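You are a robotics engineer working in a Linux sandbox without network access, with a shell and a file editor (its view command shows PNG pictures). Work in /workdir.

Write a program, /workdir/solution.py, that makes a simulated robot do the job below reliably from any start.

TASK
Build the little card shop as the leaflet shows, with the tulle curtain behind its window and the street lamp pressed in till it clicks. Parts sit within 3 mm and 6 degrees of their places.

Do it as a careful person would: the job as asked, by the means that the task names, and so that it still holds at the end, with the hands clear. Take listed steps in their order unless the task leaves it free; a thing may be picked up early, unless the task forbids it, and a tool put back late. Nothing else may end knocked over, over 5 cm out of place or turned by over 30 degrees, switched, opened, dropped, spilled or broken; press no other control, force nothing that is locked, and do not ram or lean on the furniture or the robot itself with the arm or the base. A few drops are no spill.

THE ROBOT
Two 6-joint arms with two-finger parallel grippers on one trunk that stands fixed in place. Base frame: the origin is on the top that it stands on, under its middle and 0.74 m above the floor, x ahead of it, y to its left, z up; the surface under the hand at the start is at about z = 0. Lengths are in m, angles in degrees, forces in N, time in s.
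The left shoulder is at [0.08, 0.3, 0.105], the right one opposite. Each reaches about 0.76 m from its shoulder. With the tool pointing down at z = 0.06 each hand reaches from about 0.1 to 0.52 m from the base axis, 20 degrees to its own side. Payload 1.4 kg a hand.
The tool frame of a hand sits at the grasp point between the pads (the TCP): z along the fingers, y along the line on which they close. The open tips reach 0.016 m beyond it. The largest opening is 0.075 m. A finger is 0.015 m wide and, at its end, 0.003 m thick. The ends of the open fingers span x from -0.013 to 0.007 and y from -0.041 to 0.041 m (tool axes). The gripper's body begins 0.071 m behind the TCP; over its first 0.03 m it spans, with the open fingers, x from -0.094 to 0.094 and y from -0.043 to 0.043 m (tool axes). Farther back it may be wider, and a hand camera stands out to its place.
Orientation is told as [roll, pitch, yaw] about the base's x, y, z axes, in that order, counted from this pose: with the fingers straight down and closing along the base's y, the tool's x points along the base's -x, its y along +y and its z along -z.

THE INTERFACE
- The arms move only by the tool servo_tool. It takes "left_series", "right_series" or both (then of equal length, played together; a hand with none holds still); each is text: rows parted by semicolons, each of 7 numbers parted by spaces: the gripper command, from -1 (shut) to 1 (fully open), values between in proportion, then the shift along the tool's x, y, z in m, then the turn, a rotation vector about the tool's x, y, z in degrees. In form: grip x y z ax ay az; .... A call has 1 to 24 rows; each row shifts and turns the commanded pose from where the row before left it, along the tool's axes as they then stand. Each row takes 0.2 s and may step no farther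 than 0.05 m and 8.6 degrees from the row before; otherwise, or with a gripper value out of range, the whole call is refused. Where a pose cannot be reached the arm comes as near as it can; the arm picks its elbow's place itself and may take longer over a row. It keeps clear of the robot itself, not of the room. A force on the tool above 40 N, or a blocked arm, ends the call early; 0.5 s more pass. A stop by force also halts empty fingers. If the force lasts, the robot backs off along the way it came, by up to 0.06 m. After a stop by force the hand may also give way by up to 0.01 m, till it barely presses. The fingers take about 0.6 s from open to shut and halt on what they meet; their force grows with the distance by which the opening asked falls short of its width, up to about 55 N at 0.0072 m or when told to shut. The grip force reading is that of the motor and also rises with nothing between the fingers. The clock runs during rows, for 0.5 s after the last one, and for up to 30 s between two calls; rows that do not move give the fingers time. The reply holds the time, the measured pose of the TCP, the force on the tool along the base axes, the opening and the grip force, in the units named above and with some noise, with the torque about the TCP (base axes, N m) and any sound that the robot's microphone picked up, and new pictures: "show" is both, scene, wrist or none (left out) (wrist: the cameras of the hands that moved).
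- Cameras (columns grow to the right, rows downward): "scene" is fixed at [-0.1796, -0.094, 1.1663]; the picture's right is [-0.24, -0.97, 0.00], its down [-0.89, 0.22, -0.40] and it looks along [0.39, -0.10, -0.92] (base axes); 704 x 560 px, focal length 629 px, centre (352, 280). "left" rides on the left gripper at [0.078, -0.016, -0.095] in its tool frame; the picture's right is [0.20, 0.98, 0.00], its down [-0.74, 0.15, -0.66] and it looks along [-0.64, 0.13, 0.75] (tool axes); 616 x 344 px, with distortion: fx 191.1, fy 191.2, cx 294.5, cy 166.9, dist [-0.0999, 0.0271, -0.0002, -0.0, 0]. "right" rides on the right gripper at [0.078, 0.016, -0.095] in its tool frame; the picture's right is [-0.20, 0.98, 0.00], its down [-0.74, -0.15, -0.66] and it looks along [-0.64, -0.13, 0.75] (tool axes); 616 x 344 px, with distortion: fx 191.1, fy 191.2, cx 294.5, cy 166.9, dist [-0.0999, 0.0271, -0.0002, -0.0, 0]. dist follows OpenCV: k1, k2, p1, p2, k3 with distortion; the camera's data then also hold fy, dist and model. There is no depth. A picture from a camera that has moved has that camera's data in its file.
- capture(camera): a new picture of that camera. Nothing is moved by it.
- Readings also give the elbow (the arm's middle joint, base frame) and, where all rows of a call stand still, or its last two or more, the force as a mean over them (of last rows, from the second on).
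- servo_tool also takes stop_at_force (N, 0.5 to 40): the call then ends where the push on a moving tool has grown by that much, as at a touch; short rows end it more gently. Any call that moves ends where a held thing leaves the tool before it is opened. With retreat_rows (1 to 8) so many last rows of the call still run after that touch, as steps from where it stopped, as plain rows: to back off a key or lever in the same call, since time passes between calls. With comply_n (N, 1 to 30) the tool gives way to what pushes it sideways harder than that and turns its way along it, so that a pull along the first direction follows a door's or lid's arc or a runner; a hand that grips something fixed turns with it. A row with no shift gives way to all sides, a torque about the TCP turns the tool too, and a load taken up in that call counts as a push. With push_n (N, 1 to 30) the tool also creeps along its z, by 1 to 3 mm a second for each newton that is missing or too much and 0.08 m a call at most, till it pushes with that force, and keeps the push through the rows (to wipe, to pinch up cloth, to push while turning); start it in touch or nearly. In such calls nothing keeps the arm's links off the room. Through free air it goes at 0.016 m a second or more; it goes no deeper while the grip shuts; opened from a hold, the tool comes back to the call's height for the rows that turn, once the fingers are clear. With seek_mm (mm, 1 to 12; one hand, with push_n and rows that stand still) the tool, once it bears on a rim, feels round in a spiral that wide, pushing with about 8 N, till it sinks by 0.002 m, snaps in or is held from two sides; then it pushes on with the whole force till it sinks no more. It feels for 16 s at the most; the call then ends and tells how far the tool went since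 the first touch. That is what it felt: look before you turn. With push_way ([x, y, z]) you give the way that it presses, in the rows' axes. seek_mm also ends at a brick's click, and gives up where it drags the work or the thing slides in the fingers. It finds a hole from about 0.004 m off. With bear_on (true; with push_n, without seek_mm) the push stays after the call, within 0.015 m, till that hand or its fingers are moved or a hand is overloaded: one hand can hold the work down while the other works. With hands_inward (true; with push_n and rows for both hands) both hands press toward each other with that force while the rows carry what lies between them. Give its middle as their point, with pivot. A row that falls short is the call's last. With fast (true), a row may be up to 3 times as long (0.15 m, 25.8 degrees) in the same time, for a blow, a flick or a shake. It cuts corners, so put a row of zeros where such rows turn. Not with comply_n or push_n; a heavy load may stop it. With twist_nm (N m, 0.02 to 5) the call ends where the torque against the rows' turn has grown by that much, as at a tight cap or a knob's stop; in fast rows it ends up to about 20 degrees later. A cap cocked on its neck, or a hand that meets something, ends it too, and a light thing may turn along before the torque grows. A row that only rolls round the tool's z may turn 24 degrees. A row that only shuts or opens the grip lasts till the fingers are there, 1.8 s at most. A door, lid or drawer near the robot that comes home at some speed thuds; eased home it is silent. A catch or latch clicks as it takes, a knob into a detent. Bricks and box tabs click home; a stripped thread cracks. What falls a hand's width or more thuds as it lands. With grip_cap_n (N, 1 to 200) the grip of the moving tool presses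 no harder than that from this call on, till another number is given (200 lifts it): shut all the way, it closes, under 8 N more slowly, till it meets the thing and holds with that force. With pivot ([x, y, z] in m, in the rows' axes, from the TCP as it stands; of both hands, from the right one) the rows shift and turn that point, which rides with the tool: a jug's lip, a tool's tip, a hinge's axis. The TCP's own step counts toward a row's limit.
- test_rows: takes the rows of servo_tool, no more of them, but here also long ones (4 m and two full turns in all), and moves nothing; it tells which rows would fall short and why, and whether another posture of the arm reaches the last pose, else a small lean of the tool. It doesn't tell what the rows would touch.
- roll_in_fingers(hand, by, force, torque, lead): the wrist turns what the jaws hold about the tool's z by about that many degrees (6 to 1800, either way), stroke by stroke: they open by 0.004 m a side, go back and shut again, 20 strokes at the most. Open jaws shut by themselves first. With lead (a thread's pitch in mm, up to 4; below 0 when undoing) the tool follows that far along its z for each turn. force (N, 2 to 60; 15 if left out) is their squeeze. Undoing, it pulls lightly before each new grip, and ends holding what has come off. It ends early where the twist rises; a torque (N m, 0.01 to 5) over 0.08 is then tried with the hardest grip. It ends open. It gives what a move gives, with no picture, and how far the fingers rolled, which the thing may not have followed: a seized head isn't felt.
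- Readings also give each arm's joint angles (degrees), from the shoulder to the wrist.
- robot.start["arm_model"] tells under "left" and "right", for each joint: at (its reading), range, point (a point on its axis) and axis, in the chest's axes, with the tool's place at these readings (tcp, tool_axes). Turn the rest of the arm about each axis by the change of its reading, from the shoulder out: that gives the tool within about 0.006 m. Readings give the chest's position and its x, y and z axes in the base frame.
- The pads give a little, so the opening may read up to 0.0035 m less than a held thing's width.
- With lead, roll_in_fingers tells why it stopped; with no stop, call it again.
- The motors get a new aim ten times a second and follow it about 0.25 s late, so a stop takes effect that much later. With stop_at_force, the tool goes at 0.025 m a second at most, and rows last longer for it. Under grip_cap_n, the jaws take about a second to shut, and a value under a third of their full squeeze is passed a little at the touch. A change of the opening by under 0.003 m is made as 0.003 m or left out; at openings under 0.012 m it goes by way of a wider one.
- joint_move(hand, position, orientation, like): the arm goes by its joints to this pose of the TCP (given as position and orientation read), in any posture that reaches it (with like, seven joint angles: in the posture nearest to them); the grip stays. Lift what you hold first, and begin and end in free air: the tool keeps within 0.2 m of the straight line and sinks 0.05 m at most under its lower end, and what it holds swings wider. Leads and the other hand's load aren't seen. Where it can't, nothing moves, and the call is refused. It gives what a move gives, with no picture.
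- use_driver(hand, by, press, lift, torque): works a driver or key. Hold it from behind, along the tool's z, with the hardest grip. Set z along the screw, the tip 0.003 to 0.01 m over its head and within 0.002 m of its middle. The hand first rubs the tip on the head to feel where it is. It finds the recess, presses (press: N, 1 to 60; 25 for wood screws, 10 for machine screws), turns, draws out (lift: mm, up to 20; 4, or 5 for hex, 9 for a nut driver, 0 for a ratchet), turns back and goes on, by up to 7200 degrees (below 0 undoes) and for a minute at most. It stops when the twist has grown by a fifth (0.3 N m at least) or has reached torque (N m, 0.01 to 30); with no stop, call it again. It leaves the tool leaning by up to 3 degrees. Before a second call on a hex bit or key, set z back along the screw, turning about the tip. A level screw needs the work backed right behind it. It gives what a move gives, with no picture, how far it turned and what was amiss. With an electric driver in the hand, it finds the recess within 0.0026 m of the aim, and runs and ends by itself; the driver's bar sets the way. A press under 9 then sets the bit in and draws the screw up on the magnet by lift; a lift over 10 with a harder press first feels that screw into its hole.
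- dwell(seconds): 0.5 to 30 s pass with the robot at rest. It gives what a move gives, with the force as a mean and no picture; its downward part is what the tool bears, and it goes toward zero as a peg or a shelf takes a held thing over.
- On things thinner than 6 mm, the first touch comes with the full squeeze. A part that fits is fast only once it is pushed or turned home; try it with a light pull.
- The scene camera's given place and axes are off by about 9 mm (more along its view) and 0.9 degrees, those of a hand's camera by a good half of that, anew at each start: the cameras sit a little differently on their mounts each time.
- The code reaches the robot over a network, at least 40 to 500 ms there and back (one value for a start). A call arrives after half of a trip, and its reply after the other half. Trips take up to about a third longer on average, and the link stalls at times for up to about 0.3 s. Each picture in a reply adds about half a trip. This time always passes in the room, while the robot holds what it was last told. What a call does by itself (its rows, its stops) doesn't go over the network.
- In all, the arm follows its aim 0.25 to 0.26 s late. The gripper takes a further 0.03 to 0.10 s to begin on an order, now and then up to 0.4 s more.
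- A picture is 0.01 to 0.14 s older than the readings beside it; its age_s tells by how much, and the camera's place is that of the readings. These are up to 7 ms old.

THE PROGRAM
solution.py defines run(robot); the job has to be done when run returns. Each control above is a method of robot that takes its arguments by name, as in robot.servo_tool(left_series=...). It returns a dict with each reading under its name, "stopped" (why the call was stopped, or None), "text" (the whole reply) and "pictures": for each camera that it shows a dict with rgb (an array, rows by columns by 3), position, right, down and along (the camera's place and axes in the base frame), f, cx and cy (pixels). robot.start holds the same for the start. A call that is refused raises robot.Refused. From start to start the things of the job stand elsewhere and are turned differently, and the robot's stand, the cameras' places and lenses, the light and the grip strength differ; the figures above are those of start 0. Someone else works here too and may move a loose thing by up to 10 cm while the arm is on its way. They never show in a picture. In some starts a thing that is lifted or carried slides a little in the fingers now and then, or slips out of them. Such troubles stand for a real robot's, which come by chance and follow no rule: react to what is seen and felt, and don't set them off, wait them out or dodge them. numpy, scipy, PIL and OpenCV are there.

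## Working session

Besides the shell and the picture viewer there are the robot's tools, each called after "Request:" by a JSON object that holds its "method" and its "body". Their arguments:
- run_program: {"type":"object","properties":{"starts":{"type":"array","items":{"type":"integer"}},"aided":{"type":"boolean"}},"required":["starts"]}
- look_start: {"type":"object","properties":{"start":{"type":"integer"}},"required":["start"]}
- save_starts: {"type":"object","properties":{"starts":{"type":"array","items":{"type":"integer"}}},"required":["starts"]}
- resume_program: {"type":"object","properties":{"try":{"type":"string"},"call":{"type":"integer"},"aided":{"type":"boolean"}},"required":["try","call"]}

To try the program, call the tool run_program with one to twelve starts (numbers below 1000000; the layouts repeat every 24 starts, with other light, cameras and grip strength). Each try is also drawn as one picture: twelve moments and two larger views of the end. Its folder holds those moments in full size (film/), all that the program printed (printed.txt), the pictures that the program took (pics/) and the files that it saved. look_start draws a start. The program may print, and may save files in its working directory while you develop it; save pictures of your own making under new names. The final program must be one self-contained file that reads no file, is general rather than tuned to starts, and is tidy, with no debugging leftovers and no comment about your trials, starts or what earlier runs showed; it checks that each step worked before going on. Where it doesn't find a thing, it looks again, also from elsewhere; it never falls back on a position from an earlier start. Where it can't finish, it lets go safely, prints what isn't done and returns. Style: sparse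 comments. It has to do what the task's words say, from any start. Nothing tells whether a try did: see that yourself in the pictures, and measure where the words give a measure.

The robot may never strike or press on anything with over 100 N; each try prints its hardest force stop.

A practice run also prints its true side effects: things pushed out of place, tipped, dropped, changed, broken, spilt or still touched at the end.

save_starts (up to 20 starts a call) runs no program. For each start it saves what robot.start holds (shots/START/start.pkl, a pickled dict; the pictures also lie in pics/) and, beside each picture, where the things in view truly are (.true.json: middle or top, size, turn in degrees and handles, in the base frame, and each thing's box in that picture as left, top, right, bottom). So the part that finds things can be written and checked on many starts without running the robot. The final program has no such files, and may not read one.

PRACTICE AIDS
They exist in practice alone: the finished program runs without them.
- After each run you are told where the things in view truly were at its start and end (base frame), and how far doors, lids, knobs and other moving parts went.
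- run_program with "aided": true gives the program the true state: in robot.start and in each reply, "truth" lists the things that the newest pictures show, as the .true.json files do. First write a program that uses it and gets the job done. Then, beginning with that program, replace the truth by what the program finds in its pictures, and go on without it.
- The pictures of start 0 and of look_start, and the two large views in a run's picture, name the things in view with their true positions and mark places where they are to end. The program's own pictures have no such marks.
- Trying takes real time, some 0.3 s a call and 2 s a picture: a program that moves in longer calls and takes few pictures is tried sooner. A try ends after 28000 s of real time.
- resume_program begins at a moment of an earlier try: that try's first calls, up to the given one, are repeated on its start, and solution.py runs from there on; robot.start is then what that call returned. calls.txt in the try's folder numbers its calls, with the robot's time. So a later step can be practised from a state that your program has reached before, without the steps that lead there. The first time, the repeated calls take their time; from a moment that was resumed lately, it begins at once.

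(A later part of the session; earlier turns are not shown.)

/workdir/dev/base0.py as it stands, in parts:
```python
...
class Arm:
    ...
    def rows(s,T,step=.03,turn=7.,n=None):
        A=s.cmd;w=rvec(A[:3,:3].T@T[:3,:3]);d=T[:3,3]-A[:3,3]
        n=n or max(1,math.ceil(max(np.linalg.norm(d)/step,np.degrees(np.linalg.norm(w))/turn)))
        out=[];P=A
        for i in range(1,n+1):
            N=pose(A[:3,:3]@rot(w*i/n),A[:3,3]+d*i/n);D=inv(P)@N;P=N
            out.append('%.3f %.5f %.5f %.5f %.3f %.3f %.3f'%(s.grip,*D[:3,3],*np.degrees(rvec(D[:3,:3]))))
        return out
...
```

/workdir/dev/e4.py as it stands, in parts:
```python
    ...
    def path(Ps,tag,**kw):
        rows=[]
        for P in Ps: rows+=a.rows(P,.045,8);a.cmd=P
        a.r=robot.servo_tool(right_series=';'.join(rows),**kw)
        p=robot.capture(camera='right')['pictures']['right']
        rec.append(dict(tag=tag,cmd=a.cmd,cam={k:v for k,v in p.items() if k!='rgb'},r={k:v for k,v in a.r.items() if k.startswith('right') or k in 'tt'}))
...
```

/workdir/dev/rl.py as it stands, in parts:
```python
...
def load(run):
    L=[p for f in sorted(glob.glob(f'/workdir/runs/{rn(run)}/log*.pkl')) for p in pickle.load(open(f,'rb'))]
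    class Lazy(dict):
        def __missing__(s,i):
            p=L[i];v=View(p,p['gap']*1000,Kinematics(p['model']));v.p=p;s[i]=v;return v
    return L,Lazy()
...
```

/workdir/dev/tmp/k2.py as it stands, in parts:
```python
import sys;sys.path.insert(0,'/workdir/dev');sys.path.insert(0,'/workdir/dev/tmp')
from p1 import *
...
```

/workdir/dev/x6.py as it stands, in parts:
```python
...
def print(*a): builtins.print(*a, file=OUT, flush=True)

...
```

```bash
cd /workdir; ls runs/*start2/rows.pkl; cat > /tmp/k4.py <<'EOF'
import sys;sys.path.insert(0,'/workdir/dev')
from off import *
R=pickle.load(open(sorted(glob.glob('/workdir/runs/*start2/rows.pkl'))[-1],'rb'))
for r,side,tilt,back,c,q,text in R:
    if r==64: print(side,tilt,back,'%.0f'%c,q.round(0),text[:90].replace('\n',' '))
EOF
python /tmp/k4.py
```

```text
runs/023_start2/rows.pkl
runs/025_start2/rows.pkl
0.0 -10.0 8.0 -16 [ 24. -51. 146.  75.  90.  -0.] right hand would fall short: row 13, 14, 15 (row 13: the arm would meet the robot's body; 
0.0 0.0 0.0 -9 [ 24. -38. 146.  73.  90.   0.] right hand would fall short: row 13, 14, 15 (row 13: the arm would meet the robot's body; 
0.0 0.0 8.0 -1 [ 24. -38. 144.  75.  90.   0.] right hand would fall short: row 14, 15 (row 14: the arm would meet the robot's body; shor
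0.0 10.0 0.0 -5 [ 24. -26. 143.  73.  90.   0.] right hand would fall short: row 14, 15 (row 14: the arm would meet the robot's body; shor
0.0 10.0 8.0 3 [ 24. -26. 141.  75.  90.   0.] right hand would fall short: row 14, 15 (row 14: the arm would meet the robot's body; shor
0.0 20.0 0.0 2 [ 24. -15. 140.  74.  90.  -0.] right hand would fall short: row 14, 15 (row 14: the arm would meet the robot's body; shor
0.0 20.0 8.0 8 [ 24. -15. 138.  76.  90.  -0.] right hand would fall short: row 14, 15 (row 14: the arm would meet the robot's body; shor
0.0 30.0 0.0 4 [ 24.  -3. 137.  76.  90.   0.] right hand would fall short: row 15 (row 15: the arm would meet the robot's body; short by
0.0 30.0 8.0 7 [ 24.  -3. 135.  78.  90.   0.] right hand would fall short: row 15 (row 15: the arm would meet the robot's body; short by
0.0 40.0 0.0 3 [ 24.   7. 134.  78.  90.   0.] right hand would fall short: row 15 (row 15: the arm would meet the robot's body; short by
0.0 40.0 8.0 8 [ 24.   7. 133.  80.  90.   0.] right hand would fall short: row 15 (row 15: the arm would meet the robot's body; short by
0.0 50.0 0.0 2 [ 24.  18. 132.  81.  90.   0.] right hand would fall short: row 15 (row 15: the arm would meet the robot's body; short by
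0.0 50.0 8.0 8 [ 24.  18. 130.  82.  90.  -0.] right hand would fall short: row 15 (row 15: the arm would meet the robot's body; short by
30.0 -10.0 0.0 -22 [ 29. -51. 148.  74.  86. -24.] right hand would fall short: row 13, 14, 15 (row 13: the arm would meet the robot's body; 
30.0 -10.0 8.0 -16 [ 29. -51. 146.  76.  86. -25.] right hand would fall short: row 13, 14, 15 (row 13: the arm would meet the robot's body; 
30.0 0.0 0.0 -9 [ 36. -39. 146.  73.  90. -18.] right hand would fall short: row 13, 14, 15 (row 13: the arm would meet the robot's body; 
30.0 0.0 8.0 -1 [ 36. -39. 144.  75.  90. -18.] right hand would fall short: row 14, 15 (row 14: the arm would meet the robot's body; shor
30.0 10.0 0.0 -7 [ 40. -28. 144.  74.  92. -14.] right hand would fall short: row 14, 15 (row 14: the arm would meet the robot's body; shor
30.0 10.0 8.0 0 [ 40. -28. 142.  75.  92. -14.] right hand would fall short: row 14, 15 (row 14: the arm would meet the robot's body; shor
30.0 20.0 0.0 -3 [ 42. -16. 141.  75.  94. -11.] right hand would fall short: row 14, 15 (row 14: the arm would meet the robot's body; shor
30.0 20.0 8.0 -1 [ 42. -16. 139.  76.  94. -11.] right hand would fall short: row 14, 15 (row 14: the arm would meet the robot's body; shor
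30.0 30.0 0.0 -5 [ 44.  -5. 139.  76.  95.  -9.] right hand would fall short: row 14, 15 (row 14: the arm would meet the robot's body; shor
30.0 30.0 8.0 -1 [ 44.  -5. 137.  78.  95.  -9.] right hand would fall short: row 15 (row 15: the arm would meet the robot's body; short by
30.0 40.0 0.0 -7 [ 45.   6. 136.  78.  96.  -7.] right hand would fall short: row 14, 15 (row 14: the arm would meet the robot's body; shor
30.0 40.0 8.0 -2 [ 45.   6. 134.  80.  96.  -7.] right hand would fall short: row 14, 15 (row 14: the arm would meet the robot's body; shor
30.0 50.0 0.0 -8 [ 45.  16. 133.  80.  97.  -6.] right hand would fall short: row 14, 15 (row 14: the arm would meet the robot's body; shor
30.0 50.0 8.0 -2 [ 46.  17. 131.  82.  96.  -5.] right hand would fall short: row 14, 15 (row 14: the arm would meet the robot's body; shor
60.0 0.0 0.0 -21 [ 48. -42. 147.  75.  90. -36.] right hand would fall short: row 14, 15 (row 14: the arm would meet the robot's body; shor
60.0 0.0 8.0 -19 [ 48. -42. 145.  77.  90. -36.] right hand would fall short: row 14, 15 (row 14: the arm would meet the robot's body; shor
60.0 10.0 0.0 -12 [ 56. -32. 146.  75.  95. -28.] right hand would fall short: row 14, 15 (row 14: the arm would meet the robot's body; shor
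60.0 10.0 8.0 -11 [ 56. -32. 144.  77.  95. -27.] right hand would fall short: row 14, 15 (row 14: the arm would meet the robot's body; shor
60.0 20.0 0.0 -8 [ 61. -21. 144.  75.  98. -22.] right hand would fall short: row 14, 15 (row 14: the arm would meet the robot's body; shor
60.0 20.0 8.0 -7 [ 61. -21. 142.  77.  98. -21.] right hand would fall short: row 14, 15 (row 14: the arm would meet the robot's body; shor
60.0 30.0 0.0 -9 [ 64.  -9. 142.  76. 100. -17.] right hand would fall short: row 14, 15 (row 14: the arm would meet the robot's body; shor
60.0 30.0 8.0 -7 [ 65.  -9. 140.  78. 100. -17.] right hand would fall short: row 14, 15 (row 14: the arm would meet the robot's body; shor
60.0 40.0 0.0 -10 [ 66.   2. 140.  77. 101. -14.] right hand would fall short: row 14, 15 (row 14: the arm would meet the robot's body; shor
60.0 40.0 8.0 -8 [ 67.   2. 138.  78. 101. -13.] right hand would fall short: row 14, 15 (row 14: the arm would meet the robot's body; shor
60.0 50.0 0.0 -10 [ 68.  13. 138.  78. 103. -11.] right hand would fall short: row 13, 14, 15 (row 13: the arm would meet the robot's body; 
60.0 50.0 8.0 -8 [ 68.  13. 136.  80. 102. -10.] right hand would fall short: row 13, 14, 15 (row 13: the arm would meet the robot's body; 
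90.0 30.0 0.0 -19 [ 86. -16. 147.  76. 103. -25.] right hand would fall short: row 10, 11, 12, 13, 14, 15 (row 10: the arm would meet the ro
90.0 30.0 8.0 -17 [ 87. -16. 145.  78. 103. -24.] right hand would fall short: row 9, 10, 11, 12, 13, 14, 15 (row 9: the arm would meet the 
90.0 40.0 0.0 -15 [ 90.  -4. 146.  76. 105. -19.] right hand would fall short: row 8, 9, 10, 11, 12, 13, 14, 15 (row 8: the arm would meet t
90.0 40.0 8.0 -12 [ 90.  -4. 144.  78. 105. -19.] right hand would fall short: row 8, 9, 10, 11, 12, 13, 14, 15 (row 8: the arm would meet t
90.0 50.0 0.0 -12 [ 92.   8. 144.  76. 107. -15.] right hand would fall short: row 7, 8, 9, 10, 11, 12, 13, 14, 15 (row 7: the arm would mee
90.0 50.0 8.0 -9 [ 92.   8. 143.  78. 106. -14.] right hand would fall short: row 7, 8, 9, 10, 11, 12, 13, 14, 15 (row 7: the arm would mee
270.0 30.0 0.0 -19 [-38. -16. 147.  76.  77.  25.] right hand would fall short: row 14, 15 (row 14: the arm would meet the robot's body; shor
270.0 30.0 8.0 -17 [-39. -16. 145.  78.  77.  24.] right hand would fall short: row 14, 15 (row 14: the arm would meet the robot's body; shor
270.0 40.0 0.0 -15 [-42.  -4. 146.  76.  75.  19.] right hand would fall short: row 14, 15 (row 14: the arm would meet the robot's body; shor
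270.0 40.0 8.0 -12 [-42.  -4. 144.  78.  75.  19.] right hand would fall short: row 14, 15 (row 14: the arm would meet the robot's body; shor
270.0 50.0 0.0 -12 [-44.   8. 144.  76.  73.  15.] right hand would fall short: row 14, 15 (row 14: the arm would meet the robot's body; shor
270.0 50.0 8.0 -10 [-44.   8. 143.  78.  74.  14.] right hand would fall short: row 14, 15 (row 14: the arm would meet the robot's body; shor
300.0 0.0 0.0 -21 [  0. -42. 147.  75.  90.  36.] right hand would fall short: row 14, 15 (row 14: the arm would meet the robot's body; shor
300.0 0.0 8.0 -19 [  0. -42. 145.  77.  90.  36.] right hand would fall short: row 14, 15 (row 14: the arm would meet the robot's body; shor
300.0 10.0 0.0 -12 [ -8. -32. 146.  75.  85.  28.] right hand would fall short: row 14, 15 (row 14: the arm would meet the robot's body; shor
300.0 10.0 8.0 -11 [ -8. -32. 144.  77.  85.  27.] right hand would fall short: row 14, 15 (row 14: the arm would meet the robot's body; shor
300.0 20.0 0.0 -8 [-13. -21. 144.  75.  82.  22.] right hand would fall short: row 15 (row 15: the arm would meet the robot's body; short by
300.0 20.0 8.0 -7 [-13. -21. 142.  77.  82.  21.] right hand would fall short: row 15 (row 15: the arm would meet the robot's body; short by
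300.0 30.0 0.0 -9 [-16.  -9. 142.  76.  80.  17.] right hand would fall short: row 15 (row 15: the arm would meet the robot's body; short by
300.0 30.0 8.0 -7 [-17.  -9. 140.  78.  80.  17.] right hand would fall short: row 15 (row 15: the arm would meet the robot's body; short by
300.0 40.0 0.0 -10 [-18.   2. 140.  77.  79.  14.] right hand would fall short: row 15 (row 15: the arm would meet the robot's body; short by
300.0 40.0 8.0 -7 [-19.   2. 138.  78.  79.  13.] right hand would fall short: row 15 (row 15: the arm would meet the robot's body; short by
300.0 50.0 0.0 -11 [-20.  13. 138.  78.  77.  11.] right hand would fall short: row 15 (row 15: the arm would meet the robot's body; short by
300.0 50.0 8.0 -7 [-20.  13. 136.  80.  78.  10.] right hand would fall short: row 15 (row 15: the arm would meet the robot's body; short by
330.0 -10.0 0.0 -20 [ 19. -51. 148.  74.  94.  24.] right hand would fall short: row 15 (row 15: the arm would meet the robot's body; short by
330.0 -10.0 8.0 -15 [ 19. -51. 146.  76.  94.  25.] right hand would fall short: row 15 (row 15: the arm would meet the robot's body; short by
330.0 0.0 0.0 -9 [ 12. -39. 146.  73.  90.  18.] right hand would fall short: row 15 (row 15: the arm would meet the robot's body; short by
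330.0 0.0 8.0 -1 [ 12. -39. 144.  75.  90.  18.] right hand would fall short: row 15 (row 15: the arm would meet the robot's body; short by
330.0 10.0 0.0 -5 [  8. -28. 144.  74.  88.  14.] right hand would fall short: row 15 (row 15: the arm would meet the robot's body; short by
330.0 10.0 8.0 0 [  8. -28. 142.  75.  88.  14.] right hand would fall short: row 15 (row 15: the arm would meet the robot's body; short by
330.0 20.0 0.0 -3 [  6. -16. 141.  75.  86.  11.] right hand would fall short: row 15 (row 15: the arm would meet the robot's body; short by
330.0 20.0 8.0 -1 [  6. -16. 139.  76.  86.  11.] right hand would fall short: row 15 (row 15: the arm would meet the robot's body; short by
330.0 30.0 0.0 -5 [  4.  -5. 139.  76.  85.   9.] every row is in reach
330.0 30.0 8.0 -1 [  4.  -5. 137.  78.  85.   9.] every row is in reach
330.0 40.0 0.0 -7 [  3.   6. 136.  78.  84.   7.] right hand would fall short: row 15 (row 15: the arm would meet the robot's body; short by
330.0 40.0 8.0 -2 [  3.   6. 134.  80.  84.   7.] every row is in reach
330.0 50.0 0.0 -8 [  3.  16. 133.  80.  83.   6.] right hand would fall short: row 15 (row 15: the arm would meet the robot's body; short by
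330.0 50.0 8.0 -2 [  2.  17. 131.  82.  84.   5.] every row is in reach
```

```bash
cd /workdir && wc -l src/*.py && cat mk.sh && ls runs | tail -8 && df -h /workdir | tail -1
```

```text
  174 src/a_geom.py
  112 src/b_shape.py
  201 src/c_parts.py
  197 src/d_view.py
  142 src/e_board.py
   60 src/e_search.py
   28 src/f_calib.py
  220 src/g_arm.py
   60 src/h_plan.py
  299 src/i_bench.py
  245 src/j_build.py
  219 src/k_job.py
 1957 total
#!/bin/bash
cd /workdir; cat src/[a-y]_*.py "$@" > solution.py; python -c "import solution" && wc -l solution.py
033_start12
033_start13
033_start17
033_start21
033_start23
033_start9
034_start19
034_start20
/dev/vda        252G  2.3G   79G   3% /
```

```bash
cd /workdir && cat src/k_job.py
```

```text
# ---------------------------------------------------------------- the whole job

class Builder(Handler):
    """Decides on each move, checks that it worked, and puts right what did not."""

    def passable(self, part, pose, depth, grasp, play):
        """Tells whether the hand can get to and from a part that sits so deep at a pose, laden and empty."""
        hand, opening, around = pose @ grasp, width(part, grasp) + play, self.obstacles(part)
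        laden = Space(self.arm.model, around, opening, (part.shape, inv(grasp)))
        empty = Space(self.arm.model, around + [(part.shape, pose)], opening)
        try:
            for space, rise in ((laden, depth + 8), (empty, 0)):
                way = space.column(self.joints(shift(z=rise) @ hand, pose[:3, 3] + [0, 0, rise]), self.ceiling() + 12)
                if len(way) > 1 and space.clearance_between(way[:-1], way[1:]).min() < 1:
                    return False
        except NoWay:
            return False
        return from_base(hand) > 200 or not self.arm.falls_short(way[::-1], opening)

    def choose(self, part, start, depth, site):
        """The best (cost, grasp, site) for carrying a part from start to a site, or None."""
        for cost, grasp, turned in rank_grasps(self.arm.model, self.obstacles(part), part, start, depth, site):
            if self.passable(part, turned.pose, site.depth, grasp, 11) and self.passable(part, start, depth, grasp, part.play):
                return cost, grasp, turned

    def stations(self, part, slope=(0, 0, 0)):
        """Places at which a part can be set down for a new grasp; a slope favours one side of the table."""
        if part.slot:
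            x, y, z = part.slot.mouth
            sites = [Site(self.rack, (along, y, z), part.slot.depth, turn('z', yaw))
                     for along in x + span(90, 15) for yaw in range(0, 360 // part.turns, 180)
                     if abs(along) + part.shape.high[0] < 84]
            return [site for site in sites if separation(part.shape, site.pose[None], self.obstacles(part, self.rack))[0] > 8]
        reach = np.linalg.norm(TABLE[..., :2] - BASE[:2], axis=2)
        room = self.room_on_table(3, part.shape.high[0] + 90, part) - part.shape.high[0]
        score = room - 10 * np.maximum(45 - room, 0) - (reach - 320) ** 2 / 400 + TABLE @ slope
        score[(TABLE[..., 1] < -720) | (TABLE[..., 1] > -100) | (TABLE[..., 0] < 80)] = -np.inf
        spot = TABLE.reshape(-1, 3)[score.argmax()]
        across = turn('z', np.angle(complex(*(spot - BASE)[:2]), deg=True) + 90)
        upright, *lying = attitudes(part.shape)
        poses = [turn('z', yaw) for yaw in np.arange(0, 1 if part.round else 360 / part.turns, 45)]
        poses += [turn('z', yaw) @ A for A in lying if tilt_of(A) < 135 for yaw in (0, 180, 90, 270)]
        return [Site(None, tuple(spot), 0, across @ A) for A in poses]

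    def way_home(self, part, start, depth, stations, direct=True):
        """The first move, as (cost, grasp, site), of the best way home from start; None if there is none.

        Where the direct way is awkward, the part is set down at a station and gripped anew.
        """
        ways = [self.choose(part, start, depth, part.home)] if direct and not fallen(start) else []
        for station in stations if not any(ways) or ways[0][0] > 8 else ():
            if fallen(station.pose) and (any(ways) or not fallen(start)):
                break
            way = self.choose(part, start, depth, station)
            further = [site for site in stations if fallen(station.pose) and not fallen(site.pose)]
            onward = way and self.way_home(part, station.pose, station.depth, further)
            if onward:
                ways.append((way[0] + onward[0] + 3, *way[1:]))
        return min(filter(None, ways), key=lambda way: way[0], default=None)

    def plan(self, part, away):
        for slope in np.c_[[0, .3, .5, .5, .8]] * self.random.normal(size=(5, 3)):
            way = self.way_home(part, part.pose, part.depth, self.stations(part, slope), not away)
            if way:
                self.cost = way[0]
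                return way[1:]
        raise NoWay('no grasp will do')

    def refuge(self):
        """The best station for the part in the hand, as it is held."""
        part, grasp = self.load, inv(self.load.local)
        sites = [site.turned(angle) for site in self.stations(part) if not fallen(site.local)
                 for angle in np.arange(0, 360, 360 / part.turns)]
        costs = [site_cost(self.arm.model, self.obstacles(), part, site.pose, grasp[None], site.depth + 4, 11)[0]
                 for site in sites]
        for k in np.argsort(costs + self.random.uniform(0, 1, len(costs))):
            if np.isfinite(costs[k]) and self.passable(part, sites[k].pose, sites[k].depth, grasp, 11):
                return sites[k]
        return self.site

    def fetch(self, part, away=False):
        """Picks a part up; a card that only leans in its place is set upright there."""
        grasp, self.site = self.plan(part, away)
        if part.shape is ROOF and self.site.host:
            over = shift(z=30) @ self.site.pose
            self.travel(self.way_down(over @ grasp, over[:3, 3])[0])
            self.track(self.plinth, [self.arm.look()])
        depth, self.grasp = part.depth, grasp
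        here = part.home.turned(yaw_of(inv(part.home.pose) @ part.pose))
        if part.shape in CARDS and not away and np.abs(here.pose - part.pose).max() < .1:
            self.site = here
            self.close_on(part, grasp, self.straddle)
            self.settle()
        else:
            self.close_on(part, grasp, self.reach_for)
            self.lift(depth)

    def covers(self, part):
        """The parts that have been set in after a part and keep the hand from it."""
        later = self.parts[self.parts.index(part) + 1:]
        return [other for other in later if other.seated and other.shape in (FRONT_WALL, ROOF, CHIMNEY, SIGN)]

    def inspect(self, part):
        """Checks that a part stands upright where it was set; if not, notes how it stands."""
        seen = part.pose if part.shape is LAMP else self.examine(part)
        if seen is None:
            return self.lose(part)
        off = vector(inv(part.pose) @ seen)
        strict = part.shape in CARDS and part.settings < 7 and not self.covers(part)
        if part.slot:
            part.sway = apply(frame(off), [(0, 0, part.shape.high[2])])[0, 1]
        if part.base is self.rack:
            part.put(part.pose @ shift(off[0]), self.rack)
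        elif tilt_of(seen) > (3 if strict else 6) or np.abs(off[:3]).max() > 3:
            print(f'The {part.name} does not stand right; it is taken again.')
            part.seated, part.bias = False, np.clip(part.bias - .5 * np.sign(part.sway), -1.5, 1.5)
            if part.shape not in CARDS or np.abs(off[[0, 2, 4]]).max() > 3:
                part.put(part.pose @ frame(off * [1, 0, 1, 0, 1, 0]) if part.slot else seen, part.base)

    def lose(self, part):
        part.put(level(part.pose, 0))
        part.seated, part.dropped = False, True
        self.missing.append(part)

    def recover(self, trouble):
        """Gets the hand clear after trouble, and looks for what has gone astray."""
        arm, part = self.arm, self.load
        arm.ease()
        if part and arm.gap < self.grip / 2:
            self.load = None
            self.lose(part)
        if not self.load and arm.opening == 0:
            arm.fingers(arm.gap + 11)
        if self.load and np.linalg.norm(self.offset()[:2]) < 12 and self.offset()[2] < self.site.depth:
            self.lower(self.site.depth + 6)
        self.rise()
        self.look_for_missing()
        if self.load and not isinstance(trouble, Astray):
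            self.site = self.refuge()

    def look_for_missing(self):
        while self.missing:
            self.find(self.missing[-1])
            self.missing = [thing for thing in self.missing if thing is not self.missing[-1]]

    def advance(self, part):
        """Takes the next step with a part."""
        if self.missing:
            self.look_for_missing()
        elif self.load:
            self.set_in()
        elif self.unchecked:
            self.inspect(part)
            self.unchecked.remove(part)
        elif self.shaken and part.shape in (FRONT_WALL, ROOF):
            self.unchecked, self.shaken = [card for card in self.parts if card.seated and card.shape in CARDS], False
        elif self.covers(part):
            self.fetch(self.covers(part)[-1], away=True)
        else:
            self.fetch(part)

    def due(self):
        """The part to be worked on next, or None when all is done."""
        return next(filter(None, [self.load, *self.unchecked, *(part for part in self.parts if not part.seated)]), None)

    def work(self, due):
        """Works on the parts that due() names, and deals with trouble a few times for each."""
        troubles, pending = [], None
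        for _ in range(250):
            part = due()
            if not part:
                return
            try:
                if pending:
                    self.recover(pending)
                    pending = None
                else:
                    self.grasp = self.grasp if self.load else None
                    self.advance(part)
            except Trouble as trouble:
                print(f'Trouble with the {part.name}: {trouble}.')
                troubles, pending = troubles + [part], trouble
                if isinstance(trouble, Astray):
                    self.missing.append(trouble.thing)
                elif self.grasp is not None:
                    part.failures.append(self.grasp)
                if troubles.count(part) > 6:
                    break
        raise Trouble(f'the {part.name} could not be set in')

    def let_go(self):
        """Sets down what the hand still holds, and gets the hand clear."""
        if self.load:
            self.missing = []
            with contextlib.suppress(Trouble):
                self.recover(None)
                self.work(lambda: self.load)
        if self.load:
            with contextlib.suppress(Trouble):
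                self.arm.go([self.carry_to(shift(z=-h) @ self.load.pose) for h in np.arange(4, self.load.pose[2, 3] + 6, 4)],
                            free=False, stop_at_force=6)
            self.arm.fingers(self.grip + 11)
            self.load = None
        self.travel(PARKED)


def run(robot):
    builder = Builder(robot)
    try:
        builder.survey()
        builder.work(builder.due)
    except (Trouble, robot.Refused) as trouble:
        print(f'Stopping: {trouble}.')
    with contextlib.suppress(Trouble, robot.Refused):
        builder.let_go()
    undone = [part.name for part in builder.parts if not part.seated or part in builder.unchecked]
    print(f'Not done: {", ".join(undone)}.' if undone else 'The shop is built.')
```

```bash
cd /workdir && cat src/a_geom.py src/b_shape.py src/c_parts.py
```

```text
"""Builds the little card shop with the right arm and its hand camera.

Lengths are in mm and angles in degrees; poses are 4x4 matrices.
"""
import contextlib
import functools
import itertools
import math
import re

import cv2
import numpy as np
from scipy.optimize import least_squares
from scipy.spatial import cKDTree
from scipy.spatial.transform import Rotation


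# ---------------------------------------------------------------- poses

EYE = np.eye(4)


def shift(x=0., y=0., z=0.):
    x, y, z = np.broadcast_arrays(x, y, z)
    T = np.tile(np.eye(4), x.shape + (1, 1))
    T[..., :3, 3] = np.stack([x, y, z], -1)
    return T


def turn(axis, angle):
    a = np.radians(angle)
    i, j = {'x': (1, 2), 'y': (2, 0), 'z': (0, 1)}[axis]
    T = np.tile(np.eye(4), np.shape(a) + (1, 1))
    T[..., i, i] = T[..., j, j] = np.cos(a)
    T[..., j, i], T[..., i, j] = np.sin(a), -np.sin(a)
    return T


def frame(v):
    """Pose from a shift and a rotation vector."""
    v = np.asarray(v, float)
    T = shift(v[..., 0], v[..., 1], v[..., 2])
    R = Rotation.from_rotvec(v[..., 3:].reshape(-1, 3), degrees=True).as_matrix()
    T[..., :3, :3] = R.reshape(v.shape[:-1] + (3, 3))
    return T


def vector(T):
    w = Rotation.from_matrix(T[..., :3, :3].reshape(-1, 3, 3)).as_rotvec(degrees=True)
    return np.concatenate([T[..., :3, 3], w.reshape(T.shape[:-2] + (3,))], -1)


def inv(T):
    U = T.copy()
    U[..., :3, :3] = np.swapaxes(T[..., :3, :3], -1, -2)
    U[..., :3, 3] = -(U[..., :3, :3] @ T[..., :3, 3:])[..., 0]
    return U


def apply(T, X):
    """Points (n, 3) under one pose or a stack of poses."""
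    return np.asarray(X, float) @ np.swapaxes(T[..., :3, :3], -1, -2) + T[..., None, :3, 3]


def unit(v):
    return v / (np.linalg.norm(v, axis=-1, keepdims=True) + 1e-12)


def wrap(angle):
    return (angle + 180) % 360 - 180


def yaw_of(T):
    return np.degrees(np.arctan2(T[..., 1, 0], T[..., 0, 0]))


def tilt_of(T):
    return np.degrees(np.arccos(np.clip(T[..., 2, 2], -1, 1)))


def fallen(T):
    return tilt_of(T) > 25


def level(T, z):
    return shift(T[0, 3], T[1, 3], z) @ turn('z', yaw_of(T))


def grid(*axes):
    return np.stack(np.meshgrid(*axes, indexing='ij'), -1).reshape(-1, len(axes)).astype(float)


def span(reach, step):
    n = round(reach / step)
    return np.arange(-n, n + 1) * step


# ---------------------------------------------------------------- the arm

DOWN = turn('y', 180)
BASE = np.array([60., -300., 0.])
WRIST_TO_TCP = shift(44, 0, 166.3)
LOWEST = np.array([-148, -88, 27, -88, 2, -118.])
HIGHEST = np.array([173, 118, 175, 88, 178, 118.])
MOUNT = np.array([[-.20277, -.73895, -.64252, 76.71], [.97923, -.15286, -.13323, 16.4],
                  [.00023, -.65619, .7546, -93.86], [0, 0, 0, 1]])
MOUNT = frame(vector(MOUNT))


def from_base(T):
    return np.linalg.norm(T[..., :2, 3] - BASE[:2], axis=-1)


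class Kinematics:
    """The arm as its motors read it or, given a calibration, as it truly stands.

    A calibration holds six joint offsets, the camera's shift and turn on its mount,
    and the height and lean of the arm's stand.
    """

    def __init__(self, calibration=None):
        self.values = x = np.zeros(15) if calibration is None else calibration
        self.give = 0 if calibration is None else np.array([0, .35, 0, -.48, -.35, 0])
        self.mount = MOUNT @ frame(x[6:12])
        self.stand = shift(*BASE) @ shift(230) @ frame([0, 0, *x[12:], 0]) @ shift(-230)

    def error(self, q):
        lean = q - 90 * np.eye(6)[4]
        lean[..., 3] = q[..., 1:4].sum(-1) - 180
        return self.values[:6] + self.give * np.sin(np.radians(lean))

    def links(self, q):
        """Frames of the shoulder, elbow, forearm end and TCP."""
        q = np.asarray(q, float)
        q = np.moveaxis(q + self.error(q), -1, 0)
        shoulder = self.stand @ turn('z', q[0]) @ shift(20, 0, 105) @ turn('y', q[1])
        elbow = shoulder @ shift(0, 0, 264) @ turn('y', q[2] - 90)
        forearm = elbow @ shift(245, 0, 60) @ turn('y', q[3] - 90)
        wrist = forearm @ shift(0, 0, -74) @ turn('x', 90 - q[4]) @ turn('z', -q[5]) @ DOWN
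        return shoulder, elbow, forearm, wrist @ WRIST_TO_TCP

    def pose(self, q):
        return self.links(q)[-1]

    def joints(self, T):
        """Motor angles for poses of the TCP, NaN where out of reach."""
        W = inv(self.stand) @ T @ inv(WRIST_TO_TCP)
        x, y, z = np.moveaxis(W[..., :3, 3], -1, 0)
        swing = np.degrees(np.arctan2(y, x))
        M = turn('z', -swing) @ W @ DOWN
        pitch = np.arctan2(M[..., 0, 2], M[..., 2, 2])
        out, up = np.hypot(x, y) - 20 + 74 * np.sin(pitch), z - 105 + 74 * np.cos(pitch)
        a, b = 264, math.hypot(245, 60)
        cos = (out ** 2 + up ** 2 - a * a - b * b) / (2 * a * b)
        bend = np.arccos(np.where(np.abs(cos) < 1.01, cos.clip(-1, 1), np.nan))
        q2 = np.degrees(np.arctan2(out, up) - np.arctan2(b * np.sin(bend), a + b * np.cos(bend)))
        q3 = np.degrees(bend + math.atan2(60, 245))
        q = np.stack([swing, q2, q3, np.degrees(pitch) + 180 - q2 - q3,
                      90 + np.degrees(np.arcsin(np.clip(M[..., 1, 2], -1, 1))),
                      -np.degrees(np.arctan2(M[..., 1, 0], M[..., 1, 1]))], -1)
        return q - self.error(q - self.values[:6])

    def room(self, q):
        """Degrees left to the nearest joint limit."""
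        low = LOWEST + np.maximum(-self.values[:6] - 2, 0)
        high = HIGHEST - np.maximum(self.values[:6] - 2, 0)
        return np.nan_to_num(np.minimum(q - low, high - q).min(-1), nan=-99)

    def jacobian(self, q, point):
        """Motion, in its own axes, of a frame fixed to the tool, per degree of each joint."""
        return vector(inv(self.pose(q) @ point) @ self.pose(q + .01 * np.eye(6)) @ point).T / .01


MOTORS = Kinematics()


# ---------------------------------------------------------------- shapes

def box(x0, x1, y0, y1, z0, z1):
    return np.array([oblong(x0, x1, y0, y1, z) for z in (z0, z1)])


def oblong(x0, x1, y0, y1, z):
    return np.array([(x0, y0, z), (x1, y0, z), (x1, y1, z), (x0, y1, z)], float)


def circle(r, z, x=0., y=0., sides=24):
    a = np.arange(sides) * 2 * np.pi / sides
    return np.stack([x + r * np.cos(a), y + r * np.sin(a), z + 0 * a], -1)


def lathe(*profile):
    return np.array([circle(r, z) for r, z in profile])


def upright(outline, y):
    return np.array([(x, y, z) for x, z in outline], float)


def panel(outline, thickness=3.):
    return np.array([upright(outline, y) for y in (thickness / 2, -thickness / 2)])


class Shape:
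    """Solids lofted through convex rings, and marks (closed outlines) on their faces."""

    def __init__(self, lofts, marks=(), step=1.5):
        edges, self.pieces, self.lofts, self.marks = [], [], lofts, marks
        for rings in lofts:
            beside = np.roll(rings, -1, 1)
            sides = unit(np.cross(beside[1:] - rings[:-1], rings[1:] - beside[:-1]))
            axis = unit(np.cross(rings[0] - rings[0].mean(0), beside[0] - rings[0]).sum(0))
            cap = np.tile(axis, (1, rings.shape[1], 1))
            faces = np.concatenate([-cap, sides, cap])
            edges.append(np.concatenate([rings, beside, faces[:-1], faces[1:]], -1))
            edges.append(np.concatenate([rings[:-1], rings[1:], np.roll(sides, 1, 1), sides], -1))
            for low, high, n in zip(rings, rings[1:], sides):
                if (high[0] - low[0]) @ axis > .01:
                    n, corners = np.vstack([n, -axis, axis]), np.vstack([low, high])
                    middle = corners.mean(0)
                    self.pieces.append((n, (corners @ n.T).max(0), middle,
                                        np.linalg.norm(corners - middle, axis=1).max()))
        for outline, normal in marks:
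            n = np.tile(normal, (len(outline), 1))
            edges.append(np.hstack([outline, np.roll(outline, -1, 0), n, n]))
        marked = sum(len(outline) for outline, _ in marks)
        a, b, n1, n2 = np.split(np.vstack([e.reshape(-1, 12) for e in edges]), 4, 1)
        sharp = ((n1 * n2).sum(1) < .8) | (np.arange(len(a)) >= len(a) - marked)
        length = np.linalg.norm(b - a, axis=1)
        count = np.ceil(length / step).astype(int)
        k = np.repeat(np.arange(len(a)), count)
        t = np.concatenate([(np.arange(c) + .5) / max(c, 1) for c in count])
        self.points = a[k] + (b - a)[k] * t[:, None]
        self.along = (b - a)[k] / count[k, None]
        self.normals, self.sharp = np.stack([n1[k], n2[k]]), sharp[k]
        self.corners = np.vstack([rings.reshape(-1, 3) for rings in lofts])
        self.low, self.high = self.corners.min(0), self.corners.max(0)
        solid = np.vstack([self.corners, self.points[k < len(a) - marked]])
        self.hull = solid[np.unique(np.round(solid / 4), axis=0, return_index=True)[1]]

    def depth(self, eye, X, grow):
        """How far along the sight lines from the eye to X the shape is met, as a share of them."""
        ray = X - eye
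        length = np.linalg.norm(ray, axis=1)
        ray, met = ray / length[:, None], length.copy()
        for n, d, middle, radius in self.pieces:
            ahead = np.clip(ray @ (middle - eye), 0, length)
            k = np.flatnonzero(np.linalg.norm(eye + ray * ahead[:, None] - middle, axis=1)
                               < radius + 2 * abs(grow))
            rate = ray[k] @ n.T + 1e-12
            t = (d + grow - n @ eye) / rate
            enter = np.where(rate < 0, t, 0).max(1)
            met[k] = np.where(enter < np.minimum(np.where(rate > 0, t, 1e9).min(1), met[k]), enter, met[k])
        return met / length

    def hides(self, eye, X, grow):
        return self.depth(eye, X, grow) < 1

    def distance(self, X, limit=30.):
        out = np.full(X.shape[:-1], limit)
        near = ((X > self.low - limit) & (X < self.high + limit)).all(-1)
        if near.any():
            X = X[near].T
            out[near] = np.min([(n @ X - d[:, None]).max(0) for n, d, _, _ in self.pieces], 0)
        return np.minimum(out, limit)


def joined(placed):
    """One shape from (shape, pose) pairs."""
    if len(placed) == 1:
        return placed[0][0]
    return Shape([apply(T, rings) for shape, T in placed for rings in shape.lofts],
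                 [(apply(T, outline), T[:3, :3] @ n) for shape, T in placed for outline, n in shape.marks], step=3)


def separation(shape, poses, obstacles):
    """Least distance between a shape at each of the poses and the (shape, pose) obstacles."""
    out = np.full(len(poses), 30.)
    for other, T in obstacles:
        local = inv(T) @ poses
        corners = apply(local, shape.corners)
        k = ((corners.max(1) > other.low - 30) & (corners.min(1) < other.high + 30)).all(1)
        if k.any():
            out[k] = np.min([out[k], other.distance(apply(local[k], shape.hull)).min(1),
                             shape.distance(apply(inv(local[k]), other.hull)).min(1)], 0)
    return out


# ---------------------------------------------------------------- the kit

FLOOR, POST_TOP, RAIL_TOP, RACK_FLOOR, RIDGE, LANTERN = 16., 101., 18., 6., 46., 63.
UP = (0, 0, 1)
POSTS = list(itertools.product((-72, 72), (-22, 62)))
SOCKETS = [oblong(-53.5, -14.5, 23.5, 44.5, FLOOR), oblong(-7.5, 59.5, -10, -6, FLOOR),
           oblong(-58.5, -17.5, -41, -37, FLOOR), circle(11.5, FLOOR, 26, 14),
           circle(10.5, FLOOR, 6, -58), circle(10.5, FLOOR, 46, -58), circle(9.5, FLOOR, -80, -60)]


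def rectangle(x0, x1, z0, z1):
    return [(x0, z0), (x1, z0), (x1, z1), (x0, z1)]


def arch(radius, centre, x=0.):
    a = np.linspace(0, np.pi, 13)
    return [(x - radius, 0), (x + radius, 0), *zip(x + radius * np.cos(a), centre + radius * np.sin(a))]


def card(width, height, *openings):
    return Shape([panel(rectangle(-width / 2, width / 2, 0, height))],
                 [(upright(m, side * 1.5), (0, side, 0)) for m in openings for side in (1, -1)], step=2)


PLINTH = Shape([box(-100, 100, -80, 80, 0, FLOOR)]
               + [box(x - 7, x + 7, y - 7, y + 7, FLOOR, POST_TOP) for x, y in POSTS],
               [(outline, UP) for outline in SOCKETS], step=3)
RACK = Shape([box(-88, 88, -130, 130, 0, RACK_FLOOR)]
             + [box(-80, 80, y - 8, y + 8, RACK_FLOOR, RAIL_TOP) for y in span(112, 56)],
             [(oblong(-80, 80, y - 2, y + 2, RAIL_TOP), UP) for y in span(112, 56)], step=4)
REAR_WALL, SIDE_WALL, SIGN = card(137, 84), card(77, 84), card(56, 36)
FRONT_WALL = card(137, 84, arch(16, 45, -38), rectangle(-4, 56, 14, 68))
CURTAIN = card(66, 78, rectangle(-28, 28, 14, 69))
GATE = Shape([panel(arch(20, 48))])
CARDS = CURTAIN, GATE, SIGN
COUNTER = Shape([box(-19, 19, -10, 10, 0, 34)])
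CHIMNEY = Shape([box(-9, 9, -9, 9, 0, 34)])
DRESS_FORM = Shape([lathe((11, 0), (11, 7), (2.5, 10), (2.5, 19.5), (13, 19.5), (11.3, 30), (7.2, 42),
                          (9.7, 54), (9.5, 60.6), (2.5, 64), (2.5, 70))])
LAMP = Shape([lathe((9, 0), (9, 12), (3.8, 16.7), (3.8, 55.3), (6.6, 55.3), (7.4, 68.3), (8.7, 68.3), (.3, 76))])
POT = Shape([lathe((10, 0), (10, 14), (11.7, 18), (11.7, 23), (9.7, 28))])
ROOF = Shape([np.array([oblong(-85, 85, -55, 55, 0), oblong(-85, 85, -55, 55, 6),
                        oblong(-56, 56, -18, 18, 30)]), box(-52, 52, -15, 15, 30, RIDGE)],
             [(oblong(-44.5, 12.5, -2, 2, RIDGE), UP), (oblong(25.5, 44.5, -9.5, 9.5, RIDGE), UP)], step=2)

# What the hand keeps out of: the leaflets, the scene camera's pole and the arm's own foot.
ROOM = Shape([np.array([oblong(480, 700, -1000, 500, 0), oblong(640, 700, -1000, 500, 280)]),
              box(-60, 55, -55, 55, 0, 500)], step=20)
ARM_FOOT = Shape([lathe((42, 0), (42, 150)) + BASE, box(-40, 40, -102, 102, 0, 8) + BASE], step=8)
UPPER_ARM = Shape([box(-35, 35, -40, 40, -30, 290)], step=20)
CAMERA = Shape([box(-10, 100, -5, 38, -140, -85)], step=8)


@functools.cache
def hand_shape(gap):
    """The fingers at an opening and the gripper's body, in the tool's frame."""
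    sections = [(-70, -92, 23), (-60, -84, 23), (-48, -68, 23), (-25, -41, 12.5), (-11, -26, 7.5), (15, -7, 3)]
    fingers = [np.array([oblong(back, 6, *sorted([side * gap / 2, side * (gap / 2 + thick)]), z)
                         for z, back, thick in sections]) for side in (1, -1)]
    return Shape(fingers + [box(-96, 6, -44, 44, -101, -69), box(-80, -10, -35, 35, -200, -101)], step=3)


# Shade, redness and blueness (logarithms, against the bare table), then the spread of each.
RED, BRICK = (-1.2, 1, .25, .5, .3, .2), (-1.05, .42, -.25, .3, .15, .25)
SLATE, BLACK = (-.85, .1, .1, .2, .07, .07), (-1.45, .08, .03, .45, .12, .15)
IRON, GLOW = (-1.6, -.03, 0, .5, .1, .15), (-.15, .02, -.35, .3, .08, .15)
CLAY, ROSE = (-1.05, .5, -.45, .3, .15, .35), (-1.05, .4, .26, .6, .22, .13)
GREY, PALE = (-.5, -.01, .19, .35, .05, .05), (0, -.05, .16, .2, .05, .05)
PINK, GREEN = (-.47, .2, .11, .2, .12, .07), (-.43, -.1, -.03, .2, .12, .07)
WOOD, HOLE = (-.35, .15, -.2, .25, .07, .13), (-1.7, .1, .2, .6, .17, .1)


def dots(colour, xs, ys, zs):
    return [(point, colour) for point in grid(xs, ys, zs)]


PAINT = {
    PLINTH: dots(PALE, [-40, -15, 26, 75], [-68], [FLOOR]),
    RACK: dots(WOOD, [-80, 80], [-84, -28, 28, 84], [RACK_FLOOR]),
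    REAR_WALL: dots(PINK, [-55, -20, 20, 55], [0], [54]),
    SIDE_WALL: dots(GREEN, [-20, 20], [0], [54]),
    COUNTER: dots(RED, [-15, 0, 15], [0], [10, 32]),
    CHIMNEY: dots(BRICK, [0], [0], [6, 16]) + dots(SLATE, [0], [0], [33]),
    DRESS_FORM: dots(BLACK, [0], [0], [4, 25, 42, 56]),
    LAMP: dots(IRON, [0], [0], [6, 25, 42]) + dots(GLOW, [0], [0], [61]),
    POT: dots(CLAY, [0], [0], [4, 14]) + dots(ROSE, [0], [0], [28]),
    ROOF: (dots(GREY, [-45, -30, 0, 18], [-9, 9], [RIDGE]) + dots(HOLE, [35], [0], [RIDGE])
           + dots(PALE, [-70, 0, 70], [-40, 40], [15])),
}


# For parts that may fall over: how they come to lie, and at what heights they are gripped then.
ON_END, ON_FACE, ON_HEAD = turn('y', 90), turn('x', 90), turn('y', 180)
FALLEN = {COUNTER: ([ON_END, ON_FACE, ON_HEAD], [22, 26, 17, 12]), CHIMNEY: ([ON_END, ON_HEAD], [22, 26, 17, 12]),
          POT: ([turn('y', 85)], [20, 17]), DRESS_FORM: ([turn('y', 95)], [56]), LAMP: ([ON_END], [66])}


def attitudes(shape):
    """The ways in which a shape rests with its middle over the origin, upright first."""
    out = [EYE]
    for R in FALLEN.get(shape, [[]])[0]:
        corners = apply(R, shape.corners)
        out.append(shift(*-(corners.min(0) + corners.max(0))[:2] / 2, -corners[:, 2].min()) @ R)
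    return out


def jams(shape, side):
    """Poses of a card that has one corner in its slot and rides on the rim with the other."""
    out, lean = grid(range(1, 17, 2), span(12, 2)).T
    half = shape.high[0]
    return (shift(z=4) @ turn('x', lean) @ shift(side * (half - out), 0, -4)
            @ turn('y', side * np.degrees(np.arctan2(8, 2 * half - out))) @ shift(-side * half))


class Thing:
    """Something that rests on the table, on another thing or in the hand; turns: its symmetry."""

    def __init__(self, name, shape, turns=1):
        self.name, self.shape, self.turns, self.round = name, shape, turns, turns > 4
        self.base, self.local, self.dropped = None, None, False

    @property
    def pose(self):
        return self.local if self.base is None else self.base.pose @ self.local

    @property
    def middle(self):
        return apply(self.pose, [(self.shape.low + self.shape.high) / 2])[0]

    def put(self, pose, base=None):
        self.base, self.local = base, pose if base is None else inv(base.pose) @ pose


class Site:
    """A place for a part: where it enters its host (None: the table), and how far it goes in."""

    def __init__(self, host, mouth, depth, attitude=EYE):
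        self.host, self.mouth, self.depth, self.attitude = host, mouth, depth, attitude
        self.local = shift(*mouth) @ shift(z=-depth) @ attitude

    @property
    def pose(self):
        return self.local if self.host is None else self.host.pose @ self.local

    def turned(self, angle):
        return Site(self.host, self.mouth, self.depth, self.attitude @ turn('z', angle))


class Part(Thing):
    """A piece of the kit; holds: the (x, z) at which it may be gripped, best first.

    A card is noted as upright in its slot; sway tells how far its top leans out of that.
    """

    def __init__(self, name, shape, turns, home, holds, slot=None):
        super().__init__(name, shape, turns)
        self.home, self.holds, self.slot = home, np.array(holds), slot
        self.seated, self.settings, self.failures, self.sway, self.bias = False, 0, [], 0, 0

    @property
    def play(self):
        """By how much the fingers open wider than the part to pick it up."""
        return max(20, 2 * abs(self.sway) + 9)

    @property
    def depth(self):
        """How deep it sits in what carries it."""
        return next((site.depth for site in (self.home, self.slot) if site and site.host is self.base), 0)


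def kit(plinth, rack):
    """The parts in the leaflet's order."""
    def floor(x, y):
        return Site(plinth, (x, y, FLOOR), 8)

    def grooves(x, y, yaw=0):
        return Site(plinth, (x, y, POST_TOP), POST_TOP - FLOOR, turn('z', yaw))

    def slot(x, y):
        return Site(rack, (x, y, RAIL_TOP), RAIL_TOP - RACK_FLOOR)
    roof = Part('roof', ROOF, 1, Site(plinth, (0, 20, POST_TOP), 6), grid([0, 15, -15], [47]))
    side = grid([0, 10, -10], [70, 77])
    front = [(-17, 76), (0, 80), (-17, 67), (-17, 58), (-32, 76), (20, 80)]
    return [
        Part('counter', COUNTER, 2, floor(-34, 34), grid([0, 7], [31, 36])),
        Part('dress form', DRESS_FORM, 24, floor(26, 14), [(0, 54), (0, 63)]),
        Part('curtain', CURTAIN, 2, floor(26, -8), grid([18, -18], [77]), slot(40, -112)),
        Part('rear wall', REAR_WALL, 2, grooves(0, 62), grid([0, 20, -20], [66, 76, 56]), slot(0, 112)),
        Part('left wall', SIDE_WALL, 2, grooves(-72, 20, 90), side, slot(-40, 0)),
        Part('right wall', SIDE_WALL, 2, grooves(72, 20, 90), side, slot(40, -56)),
        Part('gate', GATE, 2, floor(-38, -39), [(0, 60)], slot(-50, -112)),
        Part('front wall', FRONT_WALL, 1, grooves(0, -22), front, slot(0, 56)),
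        Part('left pot', POT, 24, floor(6, -58), [(0, 27)]),
        Part('right pot', POT, 24, floor(46, -58), [(0, 27)]),
        Part('lamp', LAMP, 24, floor(-80, -60), [(0, 23), (0, LANTERN)]),
        roof,
        Part('chimney', CHIMNEY, 4, Site(roof, (35, 0, RIDGE), 8), grid([0], [28, 33])),
        Part('sign', SIGN, 2, Site(roof, (-16, 0, RIDGE), 8), grid([0, 10, -10], [31, 34]), slot(-45, -56)),
    ]
```

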